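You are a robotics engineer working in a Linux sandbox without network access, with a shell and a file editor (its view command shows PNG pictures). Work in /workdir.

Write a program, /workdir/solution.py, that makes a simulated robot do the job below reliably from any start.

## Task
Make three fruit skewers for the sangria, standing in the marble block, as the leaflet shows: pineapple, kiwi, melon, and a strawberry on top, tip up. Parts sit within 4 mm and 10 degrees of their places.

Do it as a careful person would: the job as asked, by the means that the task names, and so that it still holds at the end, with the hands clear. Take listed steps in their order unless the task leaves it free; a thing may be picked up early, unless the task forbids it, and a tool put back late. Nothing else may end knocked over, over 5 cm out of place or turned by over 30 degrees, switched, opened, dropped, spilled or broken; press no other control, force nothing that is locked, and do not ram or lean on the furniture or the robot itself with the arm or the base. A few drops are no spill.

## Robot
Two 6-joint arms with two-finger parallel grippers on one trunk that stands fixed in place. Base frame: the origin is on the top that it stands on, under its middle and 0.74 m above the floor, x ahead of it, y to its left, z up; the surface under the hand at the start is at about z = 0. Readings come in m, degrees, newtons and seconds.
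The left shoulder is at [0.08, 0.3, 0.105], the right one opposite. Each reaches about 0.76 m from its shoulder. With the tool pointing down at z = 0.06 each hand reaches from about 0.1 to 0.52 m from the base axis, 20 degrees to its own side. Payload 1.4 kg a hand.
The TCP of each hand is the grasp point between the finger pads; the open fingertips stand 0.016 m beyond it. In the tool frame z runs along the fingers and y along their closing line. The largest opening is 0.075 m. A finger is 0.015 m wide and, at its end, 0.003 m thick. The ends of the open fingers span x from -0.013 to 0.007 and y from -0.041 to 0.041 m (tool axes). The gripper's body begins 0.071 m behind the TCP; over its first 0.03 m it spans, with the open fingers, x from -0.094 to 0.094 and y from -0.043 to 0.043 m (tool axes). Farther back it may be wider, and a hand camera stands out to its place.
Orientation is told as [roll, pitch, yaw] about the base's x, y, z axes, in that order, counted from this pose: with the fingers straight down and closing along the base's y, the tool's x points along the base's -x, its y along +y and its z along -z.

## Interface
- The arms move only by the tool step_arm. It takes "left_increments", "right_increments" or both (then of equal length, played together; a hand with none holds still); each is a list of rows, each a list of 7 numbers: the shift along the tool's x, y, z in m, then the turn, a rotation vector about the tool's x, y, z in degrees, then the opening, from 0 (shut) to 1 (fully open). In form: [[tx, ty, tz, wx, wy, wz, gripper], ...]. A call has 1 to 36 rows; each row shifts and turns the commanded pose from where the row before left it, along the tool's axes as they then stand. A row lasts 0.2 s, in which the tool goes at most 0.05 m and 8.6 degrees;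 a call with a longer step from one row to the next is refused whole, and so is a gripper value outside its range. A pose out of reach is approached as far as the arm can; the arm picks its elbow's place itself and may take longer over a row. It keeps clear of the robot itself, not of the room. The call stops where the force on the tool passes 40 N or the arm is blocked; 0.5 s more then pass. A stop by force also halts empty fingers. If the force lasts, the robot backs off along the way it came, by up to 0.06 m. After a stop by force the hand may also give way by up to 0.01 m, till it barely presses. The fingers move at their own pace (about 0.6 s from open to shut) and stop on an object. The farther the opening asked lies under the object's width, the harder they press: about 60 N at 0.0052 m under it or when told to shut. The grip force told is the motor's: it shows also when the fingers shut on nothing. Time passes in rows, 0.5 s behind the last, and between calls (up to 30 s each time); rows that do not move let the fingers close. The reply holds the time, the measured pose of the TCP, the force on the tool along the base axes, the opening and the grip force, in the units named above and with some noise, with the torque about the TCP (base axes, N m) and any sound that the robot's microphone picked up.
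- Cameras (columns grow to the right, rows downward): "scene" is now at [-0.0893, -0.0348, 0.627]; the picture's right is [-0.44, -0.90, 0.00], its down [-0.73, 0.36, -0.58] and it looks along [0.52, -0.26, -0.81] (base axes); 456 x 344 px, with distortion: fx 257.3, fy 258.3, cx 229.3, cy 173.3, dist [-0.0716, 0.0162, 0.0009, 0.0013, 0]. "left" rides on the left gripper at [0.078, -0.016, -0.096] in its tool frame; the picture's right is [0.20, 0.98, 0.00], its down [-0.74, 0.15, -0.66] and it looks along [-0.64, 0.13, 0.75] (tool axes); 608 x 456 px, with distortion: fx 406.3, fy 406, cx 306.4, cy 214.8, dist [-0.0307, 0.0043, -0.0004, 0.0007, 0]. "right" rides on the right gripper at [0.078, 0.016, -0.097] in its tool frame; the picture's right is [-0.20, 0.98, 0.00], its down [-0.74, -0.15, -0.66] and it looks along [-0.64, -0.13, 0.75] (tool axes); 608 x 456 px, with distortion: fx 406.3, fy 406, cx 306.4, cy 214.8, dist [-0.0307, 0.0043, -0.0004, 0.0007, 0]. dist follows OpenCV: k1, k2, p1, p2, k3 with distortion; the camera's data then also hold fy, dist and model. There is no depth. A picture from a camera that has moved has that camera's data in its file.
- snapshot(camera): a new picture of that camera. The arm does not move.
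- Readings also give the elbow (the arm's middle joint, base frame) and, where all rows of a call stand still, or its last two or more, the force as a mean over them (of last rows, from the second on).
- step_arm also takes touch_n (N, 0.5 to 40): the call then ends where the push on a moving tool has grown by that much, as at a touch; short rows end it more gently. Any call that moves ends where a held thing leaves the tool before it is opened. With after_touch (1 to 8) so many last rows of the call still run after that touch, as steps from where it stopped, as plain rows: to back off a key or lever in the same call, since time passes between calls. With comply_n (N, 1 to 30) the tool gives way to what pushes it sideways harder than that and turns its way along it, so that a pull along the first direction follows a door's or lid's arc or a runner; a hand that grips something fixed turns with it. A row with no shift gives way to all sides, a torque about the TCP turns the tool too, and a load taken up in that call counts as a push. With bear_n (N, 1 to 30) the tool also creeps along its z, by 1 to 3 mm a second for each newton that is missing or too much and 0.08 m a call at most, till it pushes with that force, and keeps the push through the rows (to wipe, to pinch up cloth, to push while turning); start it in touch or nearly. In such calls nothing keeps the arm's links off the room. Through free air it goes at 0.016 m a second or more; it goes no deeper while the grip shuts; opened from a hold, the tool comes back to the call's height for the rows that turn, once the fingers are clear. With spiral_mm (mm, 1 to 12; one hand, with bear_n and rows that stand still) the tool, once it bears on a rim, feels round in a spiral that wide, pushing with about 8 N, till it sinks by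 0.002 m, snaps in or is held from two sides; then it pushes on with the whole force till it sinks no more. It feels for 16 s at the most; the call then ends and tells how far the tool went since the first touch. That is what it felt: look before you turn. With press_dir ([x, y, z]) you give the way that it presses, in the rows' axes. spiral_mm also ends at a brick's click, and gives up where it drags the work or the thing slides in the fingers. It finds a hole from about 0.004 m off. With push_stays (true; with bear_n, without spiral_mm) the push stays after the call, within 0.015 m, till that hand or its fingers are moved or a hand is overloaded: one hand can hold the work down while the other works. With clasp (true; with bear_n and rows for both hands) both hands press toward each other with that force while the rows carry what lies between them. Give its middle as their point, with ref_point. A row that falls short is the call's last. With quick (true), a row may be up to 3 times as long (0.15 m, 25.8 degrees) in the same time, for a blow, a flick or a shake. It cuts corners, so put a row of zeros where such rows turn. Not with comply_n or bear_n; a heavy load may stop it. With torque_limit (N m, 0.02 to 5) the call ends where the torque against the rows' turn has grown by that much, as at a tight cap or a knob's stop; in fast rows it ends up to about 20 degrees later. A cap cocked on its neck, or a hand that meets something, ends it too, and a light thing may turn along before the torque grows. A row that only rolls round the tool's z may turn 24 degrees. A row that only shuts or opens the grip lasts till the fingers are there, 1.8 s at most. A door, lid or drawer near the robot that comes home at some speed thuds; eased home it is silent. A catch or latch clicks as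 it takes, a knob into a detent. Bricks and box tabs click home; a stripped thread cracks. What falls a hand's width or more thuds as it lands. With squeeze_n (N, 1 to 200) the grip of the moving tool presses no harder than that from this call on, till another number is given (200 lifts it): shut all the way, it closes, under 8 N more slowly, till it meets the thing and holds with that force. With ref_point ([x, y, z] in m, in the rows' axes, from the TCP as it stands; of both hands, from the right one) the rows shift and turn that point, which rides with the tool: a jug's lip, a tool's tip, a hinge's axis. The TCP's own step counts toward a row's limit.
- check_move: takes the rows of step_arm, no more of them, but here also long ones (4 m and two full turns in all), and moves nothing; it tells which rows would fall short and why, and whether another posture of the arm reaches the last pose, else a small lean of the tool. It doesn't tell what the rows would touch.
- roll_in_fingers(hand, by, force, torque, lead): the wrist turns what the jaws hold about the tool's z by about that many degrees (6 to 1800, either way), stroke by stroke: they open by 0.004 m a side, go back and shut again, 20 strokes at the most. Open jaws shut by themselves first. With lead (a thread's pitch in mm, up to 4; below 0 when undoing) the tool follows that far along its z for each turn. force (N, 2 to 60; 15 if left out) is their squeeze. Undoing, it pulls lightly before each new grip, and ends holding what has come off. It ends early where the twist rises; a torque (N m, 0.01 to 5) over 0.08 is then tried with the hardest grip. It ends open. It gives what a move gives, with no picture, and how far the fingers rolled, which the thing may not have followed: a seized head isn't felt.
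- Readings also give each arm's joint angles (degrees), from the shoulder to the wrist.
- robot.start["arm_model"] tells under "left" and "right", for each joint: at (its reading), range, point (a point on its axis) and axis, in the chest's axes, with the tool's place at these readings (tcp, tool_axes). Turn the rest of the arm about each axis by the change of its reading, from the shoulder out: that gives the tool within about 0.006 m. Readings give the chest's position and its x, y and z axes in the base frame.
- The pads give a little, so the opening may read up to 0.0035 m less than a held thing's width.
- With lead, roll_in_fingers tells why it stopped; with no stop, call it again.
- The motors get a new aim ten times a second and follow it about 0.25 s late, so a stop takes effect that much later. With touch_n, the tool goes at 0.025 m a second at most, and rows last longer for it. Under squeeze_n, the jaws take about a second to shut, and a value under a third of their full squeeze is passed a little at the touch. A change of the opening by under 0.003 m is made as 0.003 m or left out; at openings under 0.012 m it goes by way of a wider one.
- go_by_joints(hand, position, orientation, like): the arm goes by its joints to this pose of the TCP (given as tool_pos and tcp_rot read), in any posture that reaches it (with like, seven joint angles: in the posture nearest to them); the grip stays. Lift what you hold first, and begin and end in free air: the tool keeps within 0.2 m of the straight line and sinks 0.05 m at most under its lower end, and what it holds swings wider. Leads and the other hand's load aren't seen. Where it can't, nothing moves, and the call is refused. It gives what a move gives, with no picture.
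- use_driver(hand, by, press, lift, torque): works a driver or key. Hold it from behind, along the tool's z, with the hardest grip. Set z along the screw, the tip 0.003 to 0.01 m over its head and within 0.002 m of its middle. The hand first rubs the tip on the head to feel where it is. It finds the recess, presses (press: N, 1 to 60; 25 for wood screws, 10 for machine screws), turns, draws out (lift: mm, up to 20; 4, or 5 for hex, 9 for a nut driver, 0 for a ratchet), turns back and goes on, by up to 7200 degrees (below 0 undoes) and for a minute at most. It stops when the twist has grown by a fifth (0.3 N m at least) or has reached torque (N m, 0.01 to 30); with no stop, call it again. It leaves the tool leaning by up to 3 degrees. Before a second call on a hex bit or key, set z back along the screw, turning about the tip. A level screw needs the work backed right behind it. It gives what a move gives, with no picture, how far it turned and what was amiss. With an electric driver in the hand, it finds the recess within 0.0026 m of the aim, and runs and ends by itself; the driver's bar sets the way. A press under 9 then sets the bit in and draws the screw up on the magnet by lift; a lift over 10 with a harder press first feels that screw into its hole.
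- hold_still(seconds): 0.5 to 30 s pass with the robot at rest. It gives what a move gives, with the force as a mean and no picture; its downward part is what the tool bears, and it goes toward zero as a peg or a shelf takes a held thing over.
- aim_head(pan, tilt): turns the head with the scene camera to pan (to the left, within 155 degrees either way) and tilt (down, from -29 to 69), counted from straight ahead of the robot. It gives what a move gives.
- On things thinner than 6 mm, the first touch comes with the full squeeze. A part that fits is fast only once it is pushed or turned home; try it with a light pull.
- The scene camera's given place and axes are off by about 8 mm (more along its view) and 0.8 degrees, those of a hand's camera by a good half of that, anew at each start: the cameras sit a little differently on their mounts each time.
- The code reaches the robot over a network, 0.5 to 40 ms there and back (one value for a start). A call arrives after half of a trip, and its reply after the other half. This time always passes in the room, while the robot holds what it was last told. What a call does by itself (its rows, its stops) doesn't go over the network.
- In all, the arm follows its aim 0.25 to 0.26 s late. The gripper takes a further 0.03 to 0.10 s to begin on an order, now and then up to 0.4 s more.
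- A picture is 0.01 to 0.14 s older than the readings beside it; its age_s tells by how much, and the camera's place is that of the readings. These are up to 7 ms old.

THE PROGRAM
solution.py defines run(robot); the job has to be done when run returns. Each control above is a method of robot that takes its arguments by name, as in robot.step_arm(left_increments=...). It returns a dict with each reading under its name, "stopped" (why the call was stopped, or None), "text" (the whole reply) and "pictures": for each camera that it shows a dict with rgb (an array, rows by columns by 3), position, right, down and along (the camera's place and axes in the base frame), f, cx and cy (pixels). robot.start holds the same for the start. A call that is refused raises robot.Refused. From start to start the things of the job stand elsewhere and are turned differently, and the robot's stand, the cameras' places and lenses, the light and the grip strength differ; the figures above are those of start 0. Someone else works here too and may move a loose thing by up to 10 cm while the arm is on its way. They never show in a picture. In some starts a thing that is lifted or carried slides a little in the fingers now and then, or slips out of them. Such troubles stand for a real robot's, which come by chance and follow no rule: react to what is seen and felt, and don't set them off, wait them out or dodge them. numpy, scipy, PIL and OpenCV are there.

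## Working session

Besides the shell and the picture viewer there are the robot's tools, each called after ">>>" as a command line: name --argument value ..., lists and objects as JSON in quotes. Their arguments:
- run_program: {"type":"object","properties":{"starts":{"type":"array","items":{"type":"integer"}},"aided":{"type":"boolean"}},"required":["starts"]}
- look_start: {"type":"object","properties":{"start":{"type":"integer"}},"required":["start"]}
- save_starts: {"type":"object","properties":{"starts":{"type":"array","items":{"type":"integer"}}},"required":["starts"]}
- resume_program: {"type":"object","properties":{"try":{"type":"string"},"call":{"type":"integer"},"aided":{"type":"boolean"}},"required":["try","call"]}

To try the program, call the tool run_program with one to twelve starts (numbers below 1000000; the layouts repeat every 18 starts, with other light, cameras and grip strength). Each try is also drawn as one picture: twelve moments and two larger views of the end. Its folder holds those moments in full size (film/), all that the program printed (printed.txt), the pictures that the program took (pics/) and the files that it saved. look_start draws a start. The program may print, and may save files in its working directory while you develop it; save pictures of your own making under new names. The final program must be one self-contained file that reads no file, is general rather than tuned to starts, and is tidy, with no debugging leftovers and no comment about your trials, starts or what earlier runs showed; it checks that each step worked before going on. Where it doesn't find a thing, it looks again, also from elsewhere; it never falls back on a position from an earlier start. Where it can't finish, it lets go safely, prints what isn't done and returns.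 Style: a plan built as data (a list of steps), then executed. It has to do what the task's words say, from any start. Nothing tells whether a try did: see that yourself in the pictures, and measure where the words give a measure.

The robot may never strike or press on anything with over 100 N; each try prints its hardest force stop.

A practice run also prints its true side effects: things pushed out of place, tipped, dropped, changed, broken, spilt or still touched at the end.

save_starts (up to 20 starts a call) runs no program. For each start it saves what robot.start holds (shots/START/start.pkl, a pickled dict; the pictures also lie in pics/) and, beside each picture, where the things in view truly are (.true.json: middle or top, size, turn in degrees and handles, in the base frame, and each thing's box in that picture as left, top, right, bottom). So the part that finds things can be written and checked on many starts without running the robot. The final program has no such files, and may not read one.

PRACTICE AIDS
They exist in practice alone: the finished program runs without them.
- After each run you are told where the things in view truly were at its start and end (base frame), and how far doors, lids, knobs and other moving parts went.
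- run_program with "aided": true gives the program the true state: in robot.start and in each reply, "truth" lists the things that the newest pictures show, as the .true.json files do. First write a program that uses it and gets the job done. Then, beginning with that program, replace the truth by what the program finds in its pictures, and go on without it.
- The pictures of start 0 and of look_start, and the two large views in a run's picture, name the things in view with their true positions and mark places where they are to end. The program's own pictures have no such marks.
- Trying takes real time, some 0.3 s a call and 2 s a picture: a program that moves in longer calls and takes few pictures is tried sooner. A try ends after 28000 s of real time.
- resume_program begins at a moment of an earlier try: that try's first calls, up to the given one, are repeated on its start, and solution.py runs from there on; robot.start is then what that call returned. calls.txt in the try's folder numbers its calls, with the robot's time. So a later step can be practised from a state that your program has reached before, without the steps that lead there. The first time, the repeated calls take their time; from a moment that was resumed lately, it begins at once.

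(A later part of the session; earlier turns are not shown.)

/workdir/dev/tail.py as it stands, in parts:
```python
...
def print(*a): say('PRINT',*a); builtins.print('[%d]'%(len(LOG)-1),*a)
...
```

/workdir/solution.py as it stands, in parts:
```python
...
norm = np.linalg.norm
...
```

>>> run_program --starts '[3000,3001,3002,3003,3004,3005,3006,3007,3008,3009,3010,3011]'

```text
start 3000: the program ran to its end; ended at 879 s after 490 calls; force stops 0; side effects: none; picture: runs/037_start3000/film.png
truly, at the start (base frame, m): marble skewer block middle [0.204, -0.046, 0.016], turned -33.0 degrees; skewer middle [0.367, -0.057, 0.086], turned -83.0 degrees; pineapple chunk middle [0.202, 0.202, 0.015], turned 125.0 degrees; kiwi round middle [0.337, -0.27, 0.013], turned 80.0 degrees; melon ball middle [0.365, 0.203, 0.017], turned 91.0 degrees; hulled strawberry middle [0.338, -0.346, 0.021], turned 46.0 degrees; skewer middle [0.374, -0.112, 0.086], turned -83.0 degrees; pineapple chunk middle [0.238, 0.135, 0.015], turned 57.0 degrees; kiwi round middle [0.409, -0.269, 0.013], turned 12.0 degrees; melon ball middle [0.266, 0.236, 0.017], turned 23.0 degrees; hulled strawberry middle [0.41, -0.345, 0.021], turned -22.0 degrees; skewer middle [0.38, -0.167, 0.086], turned -83.0 degrees; pineapple chunk middle [0.265, -0.27, 0.015], turned -39.0 degrees; kiwi round middle [0.329, 0.27, 0.013], turned -28.0 degrees; melon ball middle [0.266, -0.346, 0.017], turned -73.0 degrees; hulled strawberry middle [0.302, 0.169, 0.021], turned -62.0 degrees
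truly, at the end (base frame, m): marble skewer block middle [0.204, -0.046, 0.016], turned -33.0 degrees; skewer middle [0.142, -0.005, 0.09], turned -86.0 degrees; pineapple chunk middle [0.266, -0.086, 0.067], turned 148.0 degrees; kiwi round middle [0.141, -0.005, 0.085], turned 163.0 degrees; melon ball middle [0.142, -0.005, 0.104], turned 29.0 degrees; hulled strawberry middle [0.267, -0.086, 0.132], turned 113.0 degrees; skewer middle [0.267, -0.086, 0.09], turned -74.0 degrees; kiwi round middle [0.267, -0.087, 0.085], turned 63.0 degrees; melon ball middle [0.267, -0.086, 0.104], turned -46.0 degrees; hulled strawberry middle [0.205, -0.046, 0.132], turned 37.0 degrees; skewer middle [0.204, -0.046, 0.09], turned -88.0 degrees; pineapple chunk middle [0.204, -0.046, 0.067], turned 56.0 degrees; kiwi round middle [0.205, -0.046, 0.085], turned -76.0 degrees; melon ball middle [0.204, -0.045, 0.104], turned -49.0 degrees; hulled strawberry middle [0.141, -0.005, 0.132], turned -50.0 degrees
pineapple 1: the pineapple is not where it was thought to be
All three skewers are made.

start 3001: the program ran to its end; ended at 761 s after 451 calls; force stops 0; side effects: none; picture: runs/037_start3001/film.png
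truly, at the start (base frame, m): marble skewer block middle [0.265, -0.296, 0.016], turned -51.0 degrees; skewer middle [0.423, -0.256, 0.086], turned -77.0 degrees; pineapple chunk middle [0.227, -0.008, 0.015], turned 85.0 degrees; kiwi round middle [0.323, -0.538, 0.013], turned 99.0 degrees; melon ball middle [0.352, -0.112, 0.017], turned 51.0 degrees; hulled strawberry middle [0.348, -0.61, 0.021], turned 65.0 degrees; skewer middle [0.435, -0.309, 0.086], turned -77.0 degrees; pineapple chunk middle [0.212, -0.082, 0.015], turned 17.0 degrees; kiwi round middle [0.391, -0.515, 0.013], turned 31.0 degrees; melon ball middle [0.298, -0.023, 0.017], turned -17.0 degrees; hulled strawberry middle [0.416, -0.586, 0.021], turned -3.0 degrees; skewer middle [0.447, -0.363, 0.086], turned -77.0 degrees; pineapple chunk middle [0.255, -0.562, 0.015], turned -20.0 degrees; kiwi round middle [0.368, -0.038, 0.013], turned -68.0 degrees; melon ball middle [0.28, -0.634, 0.017], turned -54.0 degrees; hulled strawberry middle [0.282, -0.097, 0.021], turned -102.0 degrees
truly, at the end (base frame, m): marble skewer block middle [0.265, -0.296, 0.016], turned -51.0 degrees; kiwi round middle [0.266, -0.296, 0.085], turned 143.0 degrees; melon ball middle [0.266, -0.296, 0.104], turned -21.0 degrees; hulled strawberry middle [0.219, -0.238, 0.132], turned 132.0 degrees; kiwi round middle [0.313, -0.355, 0.085], turned 44.0 degrees; melon ball middle [0.313, -0.354, 0.104], turned -76.0 degrees; hulled strawberry middle [0.266, -0.296, 0.132], turned 14.0 degrees; kiwi round middle [0.219, -0.239, 0.085], turned -41.0 degrees; melon ball middle [0.219, -0.238, 0.104], turned 32.0 degrees; hulled strawberry middle [0.313, -0.355, 0.132], turned -147.0 degrees
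melon 2: the melon is not where it was thought to be
All three skewers are made.

start 3002: the program ran to its end; ended at 894 s after 531 calls; force stops 0; side effects: none; picture: runs/037_start3002/film.png
truly, at the start (base frame, m): marble skewer block middle [0.299, 0.183, 0.016], turned 178.0 degrees; skewer middle [0.487, 0.174, 0.086], turned -96.0 degrees; kiwi round middle [0.37, -0.12, 0.013], turned 89.0 degrees; melon ball middle [0.366, 0.37, 0.017], turned 86.0 degrees; hulled strawberry middle [0.381, -0.196, 0.021], turned 55.0 degrees; skewer middle [0.482, 0.12, 0.086], turned -96.0 degrees; pineapple chunk middle [0.233, 0.314, 0.015], turned 52.0 degrees; kiwi round middle [0.441, -0.11, 0.013], turned 21.0 degrees; hulled strawberry middle [0.452, -0.185, 0.021], turned -13.0 degrees; skewer middle [0.476, 0.065, 0.086], turned -96.0 degrees; pineapple chunk middle [0.298, -0.131, 0.015], turned -30.0 degrees; kiwi round middle [0.336, 0.44, 0.013], turned -33.0 degrees; melon ball middle [0.31, -0.206, 0.017], turned -64.0 degrees; hulled strawberry middle [0.299, 0.342, 0.021], turned -67.0 degrees; fruit plate middle [0.284, 0.377, 0.006], turned -67.0 degrees; fruit plate middle [0.375, -0.158, 0.006], turned -81.0 degrees
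truly, at the end (base frame, m): marble skewer block middle [0.299, 0.183, 0.016], turned 178.0 degrees; skewer middle [0.374, 0.181, 0.09], turned -107.0 degrees; pineapple chunk middle [0.224, 0.186, 0.067], turned -4.0 degrees; kiwi round middle [0.3, 0.185, 0.085], turned 97.0 degrees; melon ball middle [0.374, 0.182, 0.104], turned 51.0 degrees; hulled strawberry middle [0.299, 0.183, 0.132], turned 66.0 degrees; skewer middle [0.3, 0.183, 0.09], turned -89.0 degrees; pineapple chunk middle [0.3, 0.183, 0.067], turned -3.0 degrees; kiwi round middle [0.226, 0.185, 0.085], turned 32.0 degrees; melon ball middle [0.224, 0.186, 0.104], turned -96.0 degrees; hulled strawberry middle [0.224, 0.186, 0.132], turned 46.0 degrees; skewer middle [0.225, 0.186, 0.09], turned -133.0 degrees; pineapple chunk middle [0.374, 0.181, 0.067], turned -1.0 degrees; kiwi round middle [0.373, 0.181, 0.085], turned -76.0 degrees; melon ball middle [0.299, 0.182, 0.104], turned -16.0 degrees; hulled strawberry middle [0.375, 0.181, 0.132], turned -120.0 degrees
All three skewers are made.

start 3003: the program ran to its end; ended at 824 s after 495 calls; force stops 0; side effects: none; picture: runs/037_start3003/film.png
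truly, at the start (base frame, m): marble skewer block middle [0.237, -0.244, 0.016], turned 154.0 degrees; skewer middle [0.454, -0.102, 0.086], turned -105.0 degrees; pineapple chunk middle [0.167, -0.009, 0.015], turned 97.0 degrees; melon ball middle [0.31, -0.086, 0.017], turned 63.0 degrees; hulled strawberry middle [0.255, -0.567, 0.021], turned 31.0 degrees; skewer middle [0.44, -0.155, 0.086], turned -105.0 degrees; pineapple chunk middle [0.166, -0.085, 0.015], turned 29.0 degrees; melon ball middle [0.239, -0.01, 0.017], turned -5.0 degrees; hulled strawberry middle [0.324, -0.585, 0.021], turned -37.0 degrees; skewer middle [0.426, -0.208, 0.086], turned -105.0 degrees; pineapple chunk middle [0.205, -0.475, 0.015], turned -54.0 degrees; kiwi round middle [0.311, -0.01, 0.013], turned -56.0 degrees; melon ball middle [0.185, -0.548, 0.017], turned -88.0 degrees; hulled strawberry middle [0.238, -0.086, 0.021], turned -90.0 degrees; pale cork middle [0.427, 0.31, 0.016], turned -2.0 degrees; pale cork middle [0.355, 0.31, 0.016], turned 0.0 degrees
truly, at the end (base frame, m): marble skewer block middle [0.237, -0.244, 0.016], turned 154.0 degrees; kiwi round middle [0.238, -0.244, 0.085], turned 112.0 degrees; melon ball middle [0.238, -0.244, 0.104], turned 64.0 degrees; hulled strawberry middle [0.171, -0.211, 0.132], turned 120.0 degrees; kiwi round middle [0.17, -0.212, 0.085], turned 89.0 degrees; melon ball middle [0.305, -0.278, 0.104], turned -58.0 degrees; hulled strawberry middle [0.305, -0.277, 0.132], turned 11.0 degrees; kiwi round middle [0.305, -0.276, 0.085], turned -87.0 degrees; melon ball middle [0.169, -0.211, 0.104], turned -19.0 degrees; hulled strawberry middle [0.238, -0.245, 0.132], turned -73.0 degrees
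checking skewer 3: the strawberry is not where it was thought to be
All three skewers are made.

start 3004: the program ran to its end; ended at 811 s after 475 calls; force stops 0; side effects: none; picture: runs/037_start3004/film.png
truly, at the start (base frame, m): marble skewer block middle [0.239, -0.235, 0.016], turned -179.0 degrees; skewer middle [0.441, -0.22, 0.086], turned -88.0 degrees; pineapple chunk middle [0.231, -0.01, 0.015], turned 99.0 degrees; kiwi round middle [0.263, -0.42, 0.013], turned 60.0 degrees; melon ball middle [0.378, -0.082, 0.017], turned 65.0 degrees; hulled strawberry middle [0.236, -0.492, 0.021], turned 26.0 degrees; skewer middle [0.443, -0.275, 0.086], turned -88.0 degrees; pineapple chunk middle [0.234, -0.086, 0.015], turned 31.0 degrees; kiwi round middle [0.33, -0.445, 0.013], turned -8.0 degrees; melon ball middle [0.303, -0.008, 0.017], turned -3.0 degrees; hulled strawberry middle [0.304, -0.516, 0.021], turned -42.0 degrees; skewer middle [0.444, -0.33, 0.086], turned -88.0 degrees; pineapple chunk middle [0.195, -0.395, 0.015], turned -59.0 degrees; kiwi round middle [0.375, -0.006, 0.013], turned -54.0 degrees; hulled strawberry middle [0.306, -0.084, 0.021], turned -88.0 degrees; pale cork middle [0.427, 0.26, 0.016], turned -2.0 degrees
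truly, at the end (base frame, m): marble skewer block middle [0.239, -0.235, 0.016], turned -179.0 degrees; pineapple chunk middle [0.314, -0.233, 0.067], turned 94.0 degrees; kiwi round middle [0.239, -0.234, 0.085], turned 48.0 degrees; melon ball middle [0.165, -0.237, 0.104], turned 61.0 degrees; hulled strawberry middle [0.314, -0.232, 0.132], turned 89.0 degrees; pineapple chunk middle [0.165, -0.237, 0.067], turned 5.0 degrees; kiwi round middle [0.314, -0.233, 0.085], turned 19.0 degrees; melon ball middle [0.313, -0.232, 0.104], turned -47.0 degrees; hulled strawberry middle [0.164, -0.236, 0.132], turned 22.0 degrees; pineapple chunk middle [0.239, -0.235, 0.067], turned -85.0 degrees; kiwi round middle [0.165, -0.237, 0.085], turned -104.0 degrees; melon ball middle [0.238, -0.235, 0.104], turned -69.0 degrees; hulled strawberry middle [0.239, -0.234, 0.132], turned -100.0 degrees
kiwi 1: the kiwi is not where it was thought to be
All three skewers are made.

start 3005: the program ran to its end; ended at 795 s after 489 calls; force stops 0; side effects: none; picture: runs/037_start3005/film.png
truly, at the start (base frame, m): marble skewer block middle [0.234, -0.405, 0.016], turned 179.0 degrees; skewer middle [0.44, -0.291, 0.086], turned -83.0 degrees; pineapple chunk middle [0.331, -0.066, 0.015], turned 93.0 degrees; kiwi round middle [0.36, -0.527, 0.013], turned 81.0 degrees; melon ball middle [0.469, -0.152, 0.017], turned 59.0 degrees; hulled strawberry middle [0.361, -0.603, 0.021], turned 47.0 degrees; skewer middle [0.447, -0.345, 0.086], turned -83.0 degrees; pineapple chunk middle [0.326, -0.142, 0.015], turned 25.0 degrees; kiwi round middle [0.432, -0.526, 0.013], turned 13.0 degrees; melon ball middle [0.403, -0.071, 0.017], turned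 -9.0 degrees; hulled strawberry middle [0.433, -0.602, 0.021], turned -21.0 degrees; skewer middle [0.454, -0.4, 0.086], turned -83.0 degrees; pineapple chunk middle [0.288, -0.528, 0.015], turned -38.0 degrees; kiwi round middle [0.475, -0.077, 0.013], turned -60.0 degrees; melon ball middle [0.289, -0.604, 0.017], turned -72.0 degrees; hulled strawberry middle [0.398, -0.147, 0.021], turned -94.0 degrees
truly, at the end (base frame, m): marble skewer block middle [0.234, -0.405, 0.016], turned 179.0 degrees; pineapple chunk middle [0.309, -0.407, 0.067], turned 88.0 degrees; kiwi round middle [0.234, -0.406, 0.085], turned 59.0 degrees; melon ball middle [0.158, -0.404, 0.104], turned -3.0 degrees; hulled strawberry middle [0.235, -0.406, 0.132], turned 51.0 degrees; skewer middle [0.159, -0.404, 0.09], turned -143.0 degrees; pineapple chunk middle [0.16, -0.404, 0.067], turned -2.0 degrees; kiwi round middle [0.308, -0.407, 0.085], turned 2.0 degrees; melon ball middle [0.309, -0.407, 0.104], turned -85.0 degrees; hulled strawberry middle [0.159, -0.405, 0.132], turned -39.0 degrees; skewer middle [0.234, -0.405, 0.09], turned -125.0 degrees; pineapple chunk middle [0.234, -0.405, 0.067], turned 89.0 degrees; kiwi round middle [0.159, -0.405, 0.085], turned -121.0 degrees; melon ball middle [0.234, -0.404, 0.104], turned -66.0 degrees; hulled strawberry middle [0.31, -0.407, 0.132], turned -144.0 degrees
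All three skewers are made.

start 3006: the program ran to its end; ended at 782 s after 512 calls; force stops 0; side effects: none; picture: runs/037_start3006/film.png
truly, at the start (base frame, m): marble skewer block middle [0.341, -0.313, 0.016], turned 100.0 degrees; skewer middle [0.448, -0.267, 0.086], turned -90.0 degrees; pineapple chunk middle [0.192, -0.02, 0.015], turned 92.0 degrees; kiwi round middle [0.349, -0.55, 0.013], turned 97.0 degrees; melon ball middle [0.329, -0.108, 0.017], turned 58.0 degrees; hulled strawberry middle [0.371, -0.623, 0.021], turned 63.0 degrees; skewer middle [0.448, -0.322, 0.086], turned -90.0 degrees; pineapple chunk middle [0.186, -0.096, 0.015], turned 24.0 degrees; kiwi round middle [0.418, -0.529, 0.013], turned 29.0 degrees; melon ball middle [0.264, -0.027, 0.017], turned -10.0 degrees; hulled strawberry middle [0.44, -0.602, 0.021], turned -5.0 degrees; skewer middle [0.448, -0.389, 0.086], turned -89.0 degrees; pineapple chunk middle [0.28, -0.571, 0.015], turned -22.0 degrees; kiwi round middle [0.336, -0.033, 0.013], turned -61.0 degrees; melon ball middle [0.302, -0.643, 0.017], turned -56.0 degrees; hulled strawberry middle [0.257, -0.102, 0.021], turned -95.0 degrees
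truly, at the end (base frame, m): marble skewer block middle [0.341, -0.313, 0.016], turned 100.0 degrees; pineapple chunk middle [0.354, -0.388, 0.067], turned 11.0 degrees; kiwi round middle [0.328, -0.239, 0.085], turned 151.0 degrees; melon ball middle [0.342, -0.312, 0.104], turned 29.0 degrees; hulled strawberry middle [0.341, -0.313, 0.132], turned 73.0 degrees; pineapple chunk middle [0.341, -0.313, 0.067], turned 11.0 degrees; kiwi round middle [0.341, -0.313, 0.085], turned 49.0 degrees; melon ball middle [0.354, -0.387, 0.104], turned -81.0 degrees; hulled strawberry middle [0.328, -0.24, 0.132], turned 15.0 degrees; pineapple chunk middle [0.328, -0.24, 0.067], turned 9.0 degrees; kiwi round middle [0.353, -0.387, 0.085], turned -113.0 degrees; melon ball middle [0.328, -0.24, 0.104], turned 23.0 degrees; hulled strawberry middle [0.354, -0.388, 0.132], turned -157.0 degrees
All three skewers are made.

start 3007: the program ran to its end; ended at 803 s after 485 calls; force stops 0; side effects: none; picture: runs/037_start3007/film.png
truly, at the start (base frame, m): marble skewer block middle [0.263, -0.355, 0.016], turned -26.0 degrees; skewer middle [0.438, -0.27, 0.086], turned -76.0 degrees; pineapple chunk middle [0.172, -0.051, 0.015], turned 103.0 degrees; kiwi round middle [0.302, -0.55, 0.013], turned 89.0 degrees; melon ball middle [0.324, -0.11, 0.017], turned 69.0 degrees; hulled strawberry middle [0.314, -0.625, 0.021], turned 55.0 degrees; skewer middle [0.451, -0.323, 0.086], turned -76.0 degrees; pineapple chunk middle [0.181, -0.126, 0.015], turned 35.0 degrees; kiwi round middle [0.373, -0.538, 0.013], turned 21.0 degrees; melon ball middle [0.244, -0.043, 0.017], turned 1.0 degrees; hulled strawberry middle [0.385, -0.613, 0.021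], turned -13.0 degrees; skewer middle [0.464, -0.377, 0.086], turned -76.0 degrees; pineapple chunk middle [0.231, -0.562, 0.015], turned -30.0 degrees; kiwi round middle [0.315, -0.035, 0.013], turned -50.0 degrees; melon ball middle [0.243, -0.637, 0.017], turned -64.0 degrees; hulled strawberry middle [0.252, -0.118, 0.021], turned -84.0 degrees
truly, at the end (base frame, m): marble skewer block middle [0.263, -0.355, 0.016], turned -26.0 degrees; kiwi round middle [0.196, -0.323, 0.085], turned 121.0 degrees; melon ball middle [0.331, -0.389, 0.104], turned 16.0 degrees; hulled strawberry middle [0.196, -0.323, 0.132], turned 89.0 degrees; skewer middle [0.196, -0.322, 0.09], turned -95.0 degrees; kiwi round middle [0.264, -0.355, 0.085], turned 48.0 degrees; melon ball middle [0.265, -0.355, 0.104], turned -78.0 degrees; hulled strawberry middle [0.264, -0.356, 0.132], turned -2.0 degrees; pineapple chunk middle [0.197, -0.323, 0.067], turned -25.0 degrees; kiwi round middle [0.332, -0.388, 0.085], turned -113.0 degrees; melon ball middle [0.196, -0.322, 0.104], turned -42.0 degrees; hulled strawberry middle [0.332, -0.388, 0.132], turned -154.0 degrees
All three skewers are made.

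start 3008: the program ran to its end; ended at 766 s after 447 calls; force stops 0; side effects: none; picture: runs/037_start3008/film.png
truly, at the start (base frame, m): marble skewer block middle [0.24, -0.337, 0.016], turned 13.0 degrees; skewer middle [0.454, -0.174, 0.086], turned -105.0 degrees; pineapple chunk middle [0.169, -0.118, 0.015], turned 95.0 degrees; kiwi round middle [0.338, -0.509, 0.013], turned 53.0 degrees; melon ball middle [0.309, -0.199, 0.017], turned 61.0 degrees; hulled strawberry middle [0.303, -0.577, 0.021], turned 19.0 degrees; skewer middle [0.439, -0.227, 0.086], turned -105.0 degrees; pineapple chunk middle [0.165, -0.193, 0.015], turned 27.0 degrees; kiwi round middle [0.402, -0.542, 0.013], turned -15.0 degrees; melon ball middle [0.24, -0.121, 0.017], turned -7.0 degrees; hulled strawberry middle [0.368, -0.61, 0.021], turned -49.0 degrees; skewer middle [0.425, -0.28, 0.086], turned -105.0 degrees; pineapple chunk middle [0.274, -0.477, 0.015], turned -66.0 degrees; kiwi round middle [0.312, -0.124, 0.013], turned -58.0 degrees; melon ball middle [0.239, -0.544, 0.017], turned -100.0 degrees; hulled strawberry middle [0.237, -0.196, 0.021], turned -92.0 degrees
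truly, at the end (base frame, m): marble skewer block middle [0.24, -0.337, 0.016], turned 13.0 degrees; pineapple chunk middle [0.239, -0.338, 0.067], turned 101.0 degrees; kiwi round middle [0.241, -0.338, 0.085], turned 69.0 degrees; melon ball middle [0.313, -0.32, 0.104], turned 44.0 degrees; hulled strawberry middle [0.313, -0.32, 0.132], turned 64.0 degrees; kiwi round middle [0.167, -0.353, 0.085], turned -16.0 degrees; melon ball middle [0.24, -0.337, 0.104], turned -91.0 degrees; hulled strawberry middle [0.167, -0.355, 0.132], turned -41.0 degrees; kiwi round middle [0.313, -0.319, 0.085], turned -108.0 degrees; melon ball middle [0.167, -0.353, 0.104], turned -103.0 degrees; hulled strawberry middle [0.241, -0.337, 0.132], turned -88.0 degrees
pineapple 2: the pineapple is not where it was thought to be
All three skewers are made.

start 3009: the program ran to its end; ended at 852 s after 488 calls; force stops 0; side effects: none; picture: runs/037_start3009/film.png
truly, at the start (base frame, m): marble skewer block middle [0.188, -0.065, 0.016], turned 141.0 degrees; skewer middle [0.388, -0.024, 0.086], turned -87.0 degrees; pineapple chunk middle [0.226, 0.298, 0.015], turned 70.0 degrees; kiwi round middle [0.324, -0.26, 0.013], turned 90.0 degrees; melon ball middle [0.319, 0.164, 0.017], turned 36.0 degrees; hulled strawberry middle [0.338, -0.334, 0.021], turned 56.0 degrees; skewer middle [0.392, -0.079, 0.086], turned -87.0 degrees; pineapple chunk middle [0.191, 0.23, 0.015], turned 2.0 degrees; kiwi round middle [0.395, -0.247, 0.013], turned 22.0 degrees; melon ball middle [0.29, 0.265, 0.017], turned -32.0 degrees; hulled strawberry middle [0.409, -0.322, 0.021], turned -12.0 degrees; skewer middle [0.395, -0.133, 0.086], turned -87.0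 degrees; pineapple chunk middle [0.253, -0.272, 0.015], turned -29.0 degrees; kiwi round middle [0.354, 0.232, 0.013], turned -83.0 degrees; melon ball middle [0.267, -0.347, 0.017], turned -63.0 degrees; hulled strawberry middle [0.255, 0.197, 0.021], turned -117.0 degrees
truly, at the end (base frame, m): marble skewer block middle [0.188, -0.065, 0.016], turned 141.0 degrees; skewer middle [0.246, -0.112, 0.09], turned -44.0 degrees; pineapple chunk middle [0.245, -0.113, 0.067], turned 54.0 degrees; kiwi round middle [0.187, -0.065, 0.085], turned 149.0 degrees; melon ball middle [0.13, -0.017, 0.104], turned -17.0 degrees; hulled strawberry middle [0.129, -0.017, 0.132], turned 143.0 degrees; skewer middle [0.187, -0.065, 0.09], turned -95.0 degrees; pineapple chunk middle [0.187, -0.064, 0.067], turned -40.0 degrees; kiwi round middle [0.13, -0.017, 0.085], turned 90.0 degrees; melon ball middle [0.187, -0.065, 0.104], turned -128.0 degrees; hulled strawberry middle [0.245, -0.112, 0.132], turned 39.0 degrees; skewer middle [0.129, -0.017, 0.09], turned -96.0 degrees; pineapple chunk middle [0.129, -0.017, 0.067], turned 52.0 degrees; kiwi round middle [0.246, -0.112, 0.085], turned -128.0 degrees; melon ball middle [0.245, -0.112, 0.104], turned -46.0 degrees; hulled strawberry middle [0.188, -0.064, 0.132], turned -127.0 degrees
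All three skewers are made.

start 3010: the program ran to its end; ended at 800 s after 470 calls; force stops 0; side effects: none; picture: runs/037_start3010/film.png
truly, at the start (base frame, m): marble skewer block middle [0.237, -0.28, 0.016], turned 163.0 degrees; skewer middle [0.448, -0.31, 0.086], turned -102.0 degrees; pineapple chunk middle [0.19, -0.039, 0.015], turned 111.0 degrees; kiwi round middle [0.261, -0.554, 0.013], turned 94.0 degrees; melon ball middle [0.349, -0.078, 0.017], turned 77.0 degrees; hulled strawberry middle [0.279, -0.627, 0.021], turned 60.0 degrees; skewer middle [0.438, -0.363, 0.086], turned -101.0 degrees; pineapple chunk middle [0.209, -0.113, 0.015], turned 43.0 degrees; kiwi round middle [0.331, -0.536, 0.013], turned 26.0 degrees; melon ball middle [0.26, -0.022, 0.017], turned 9.0 degrees; hulled strawberry middle [0.349, -0.61, 0.021], turned -8.0 degrees; skewer middle [0.427, -0.417, 0.086], turned -101.0 degrees; pineapple chunk middle [0.191, -0.571, 0.015], turned -25.0 degrees; kiwi round middle [0.33, -0.004, 0.013], turned -42.0 degrees; melon ball middle [0.209, -0.644, 0.017], turned -59.0 degrees; hulled strawberry middle [0.279, -0.095, 0.021], turned -76.0 degrees
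truly, at the end (base frame, m): marble skewer block middle [0.237, -0.28, 0.016], turned 163.0 degrees; pineapple chunk middle [0.165, -0.258, 0.067], turned -15.0 degrees; kiwi round middle [0.166, -0.258, 0.085], turned 154.0 degrees; melon ball middle [0.236, -0.281, 0.104], turned 44.0 degrees; hulled strawberry middle [0.166, -0.259, 0.132], turned 124.0 degrees; skewer middle [0.237, -0.28, 0.09], turned -115.0 degrees; pineapple chunk middle [0.308, -0.302, 0.067], turned -19.0 degrees; kiwi round middle [0.238, -0.281, 0.085], turned 64.0 degrees; melon ball middle [0.309, -0.302, 0.104], turned -56.0 degrees; hulled strawberry middle [0.238, -0.28, 0.132], turned 6.0 degrees; pineapple chunk middle [0.237, -0.28, 0.067], turned -16.0 degrees; kiwi round middle [0.309, -0.303, 0.085], turned -101.0 degrees; melon ball middle [0.165, -0.258, 0.104], turned 15.0 degrees; hulled strawberry middle [0.308, -0.302, 0.132], turned -110.0 degrees
All three skewers are made.

start 3011: the program ran to its end; ended at 744 s after 472 calls; force stops 0; side effects: none; picture: runs/037_start3011/film.png
truly, at the start (base frame, m): marble skewer block middle [0.295, -0.37, 0.016], turned -157.0 degrees; skewer middle [0.458, -0.309, 0.086], turned -89.0 degrees; pineapple chunk middle [0.313, -0.066, 0.015], turned 93.0 degrees; kiwi round middle [0.237, -0.53, 0.013], turned 88.0 degrees; melon ball middle [0.451, -0.153, 0.017], turned 59.0 degrees; hulled strawberry middle [0.247, -0.606, 0.021], turned 54.0 degrees; skewer middle [0.459, -0.364, 0.086], turned -89.0 degrees; pineapple chunk middle [0.307, -0.142, 0.015], turned 25.0 degrees; kiwi round middle [0.308, -0.521, 0.013], turned 20.0 degrees; melon ball middle [0.385, -0.072, 0.017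], turned -9.0 degrees; hulled strawberry middle [0.318, -0.596, 0.021], turned -14.0 degrees; skewer middle [0.461, -0.419, 0.086], turned -89.0 degrees; pineapple chunk middle [0.166, -0.54, 0.015], turned -31.0 degrees; kiwi round middle [0.457, -0.077, 0.013], turned -60.0 degrees; melon ball middle [0.176, -0.615, 0.017], turned -65.0 degrees; hulled strawberry middle [0.379, -0.148, 0.021], turned -94.0 degrees
truly, at the end (base frame, m): marble skewer block middle [0.295, -0.37, 0.016], turned -157.0 degrees; skewer middle [0.365, -0.34, 0.09], turned -92.0 degrees; pineapple chunk middle [0.364, -0.34, 0.067], turned 114.0 degrees; kiwi round middle [0.296, -0.37, 0.085], turned 123.0 degrees; melon ball middle [0.365, -0.34, 0.104], turned 47.0 degrees; hulled strawberry middle [0.227, -0.4, 0.132], turned 73.0 degrees; skewer middle [0.227, -0.4, 0.09], turned -178.0 degrees; pineapple chunk middle [0.296, -0.371, 0.067], turned 22.0 degrees; kiwi round middle [0.227, -0.4, 0.085], turned 1.0 degrees; melon ball middle [0.296, -0.37, 0.104], turned -70.0 degrees; hulled strawberry middle [0.297, -0.37, 0.132], turned -3.0 degrees; skewer middle [0.296, -0.37, 0.09], turned -125.0 degrees; pineapple chunk middle [0.227, -0.4, 0.067], turned -65.0 degrees; kiwi round middle [0.365, -0.34, 0.085], turned -77.0 degrees; melon ball middle [0.226, -0.4, 0.104], turned -18.0 degrees; hulled strawberry middle [0.365, -0.34, 0.132], turned -127.0 degrees
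kiwi 2: the kiwi is not where it was thought to be
All three skewers are made.
```

```bash
cd /workdir && cat > /tmp/m.py <<'E'
import numpy as np
# block x, y, yaw; then the x, y (mm) of every kiwi, melon and strawberry as told at the end
D={3000:((204,-46,-33),[(141,-5),(142,-5),(267,-86),(267,-87),(267,-86),(205,-46),(205,-46),(204,-45),(141,-5)]),
3001:((265,-296,-51),[(266,-296),(266,-296),(219,-238),(313,-355),(313,-354),(266,-296),(219,-239),(219,-238),(313,-355)]),
3002:((299,183,178),[(300,185),(374,182),(299,183),(226,185),(224,186),(224,186),(373,181),(299,182),(375,181)]),
3003:((237,-244,154),[(238,-244),(238,-244),(171,-211),(170,-212),(305,-278),(305,-277),(305,-276),(169,-211),(238,-245)]),
3004:((239,-235,-179),[(239,-234),(165,-237),(314,-232),(314,-233),(313,-232),(164,-236),(165,-237),(238,-235),(239,-234)]),
3005:((234,-405,179),[(234,-406),(158,-404),(235,-406),(308,-407),(309,-407),(159,-405),(159,-405),(234,-404),(310,-407)]),
3006:((341,-313,100),[(328,-239),(342,-312),(341,-313),(341,-313),(354,-387),(328,-240),(353,-387),(328,-240),(354,-388)]),
3007:((263,-355,-26),[(196,-323),(331,-389),(196,-323),(264,-355),(265,-355),(264,-356),(332,-388),(196,-322),(332,-388)]),
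3008:((240,-337,13),[(241,-338),(313,-320),(313,-320),(167,-353),(240,-337),(167,-355),(313,-319),(167,-353),(241,-337)]),
3009:((188,-65,141),[(187,-65),(130,-17),(129,-17),(130,-17),(187,-65),(245,-112),(246,-112),(245,-112),(188,-64)]),
3010:((237,-280,163),[(166,-258),(236,-281),(166,-259),(238,-281),(309,-302),(238,-280),(309,-303),(165,-258),(308,-302)]),
3011:((295,-370,-157),[(296,-370),(365,-340),(227,-400),(227,-400),(296,-370),(297,-370),(365,-340),(226,-400),(365,-340)])}
for k,((x,y,a),P) in D.items():
    H=np.array([(x+s*np.cos(np.radians(a)),y+s*np.sin(np.radians(a))) for s in(-75,0,75)]); d=np.linalg.norm(np.array(P)[:,None]-H,axis=2)
    print(k,'worst %.1f mm'%d.min(1).max(),'per hole',np.bincount(d.argmin(1)))
E
python3 /tmp/m.py; cmp solution.py runs/037_start3003/solution.py && echo same file
```

```text
3000 worst 1.0 mm per hole [3 3 3]
3001 worst 1.8 mm per hole [3 3 3]
3002 worst 2.2 mm per hole [3 3 3]
3003 worst 1.4 mm per hole [3 3 3]
3004 worst 2.0 mm per hole [3 3 3]
3005 worst 1.4 mm per hole [3 3 3]
3006 worst 1.4 mm per hole [3 3 3]
3007 worst 2.0 mm per hole [3 3 3]
3008 worst 1.4 mm per hole [3 3 3]
3009 worst 1.3 mm per hole [3 3 3]
3010 worst 1.4 mm per hole [3 3 3]
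3011 worst 2.0 mm per hole [3 3 3]
same file
```

View /workdir/runs/037_start3003/film.png

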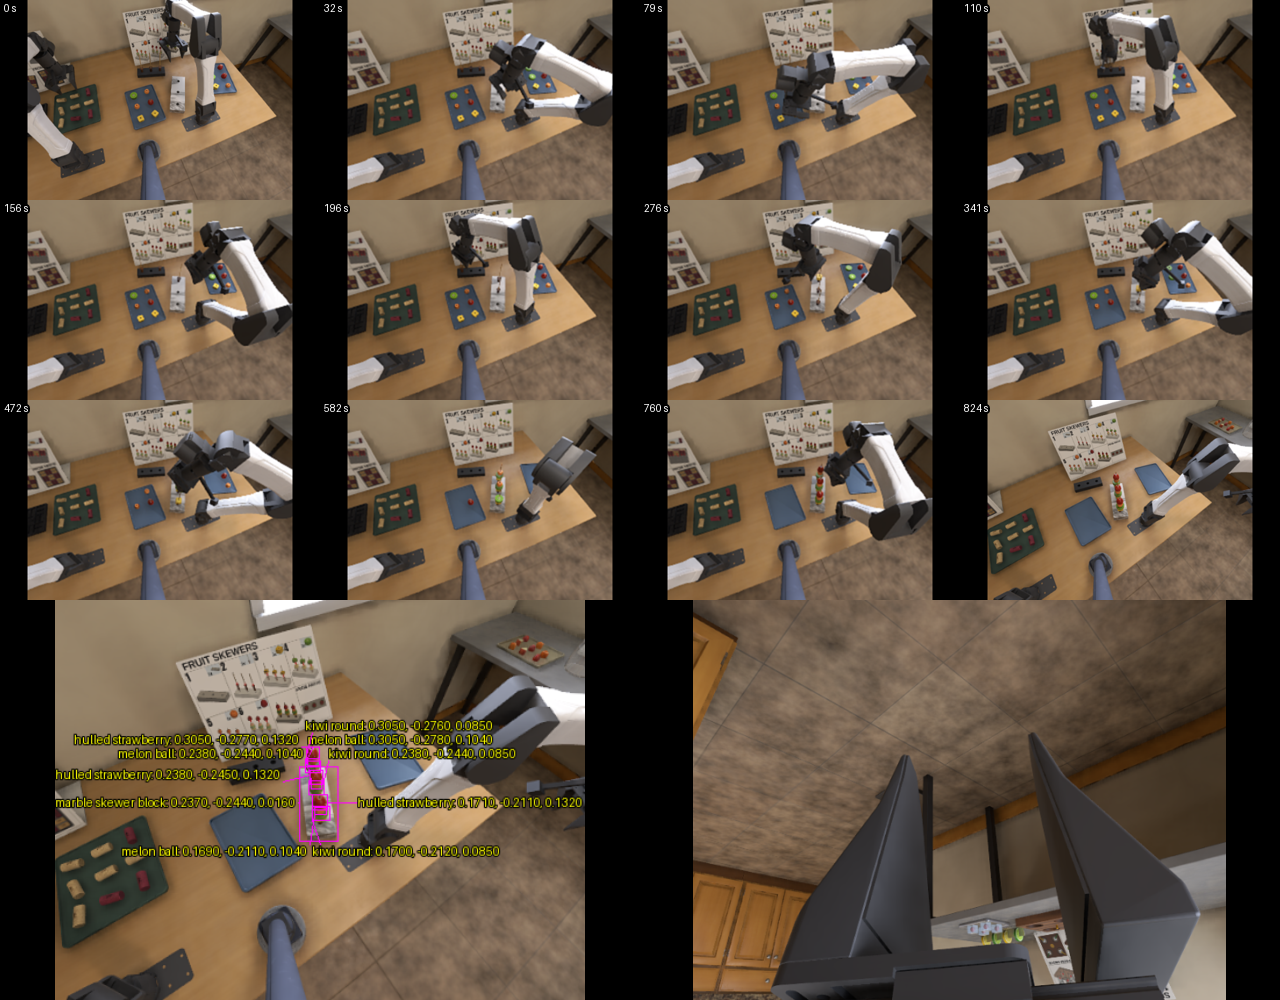

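```bash
cd /workdir && python3 - <<'E'
import glob,cv2,numpy as np
ims=[]
for s in range(3000,3012):
    f=sorted(x for x in glob.glob(f'runs/037_start{s}/pics/*.png') if 'scene' not in x)
    im=cv2.resize(cv2.imread(f[-3]),None,fx=.6,fy=.6,interpolation=cv2.INTER_AREA); cv2.putText(im,str(s),(4,16),0,.55,(0,255,255),1); ims.append(im)
cv2.imwrite('v/a.png',np.vstack([np.hstack(ims[i:i+4]) for i in(0,4,8)]))
f=sorted(glob.glob('runs/037_start3003/pics/*.png'))[-12:]; print([x.split('/')[-1] for x in f])
ims=[]
for x in f:
    im=cv2.resize(cv2.imread(x),(365,274),interpolation=cv2.INTER_AREA); cv2.putText(im,x.split('/')[-1][:-4],(4,16),0,.55,(0,255,255),1); ims.append(im)
cv2.imwrite('v/b.png',np.vstack([np.hstack(ims[i:i+4]) for i in(0,4,8)]))
E
```

```text
['515_right.png', '517_right.png', '519_right.png', '522_right.png', '524_right.png', '526_right.png', '528_right.png', '530_right.png', '534_scene.png', '537_right.png', '539_right.png', '541_right.png']
```

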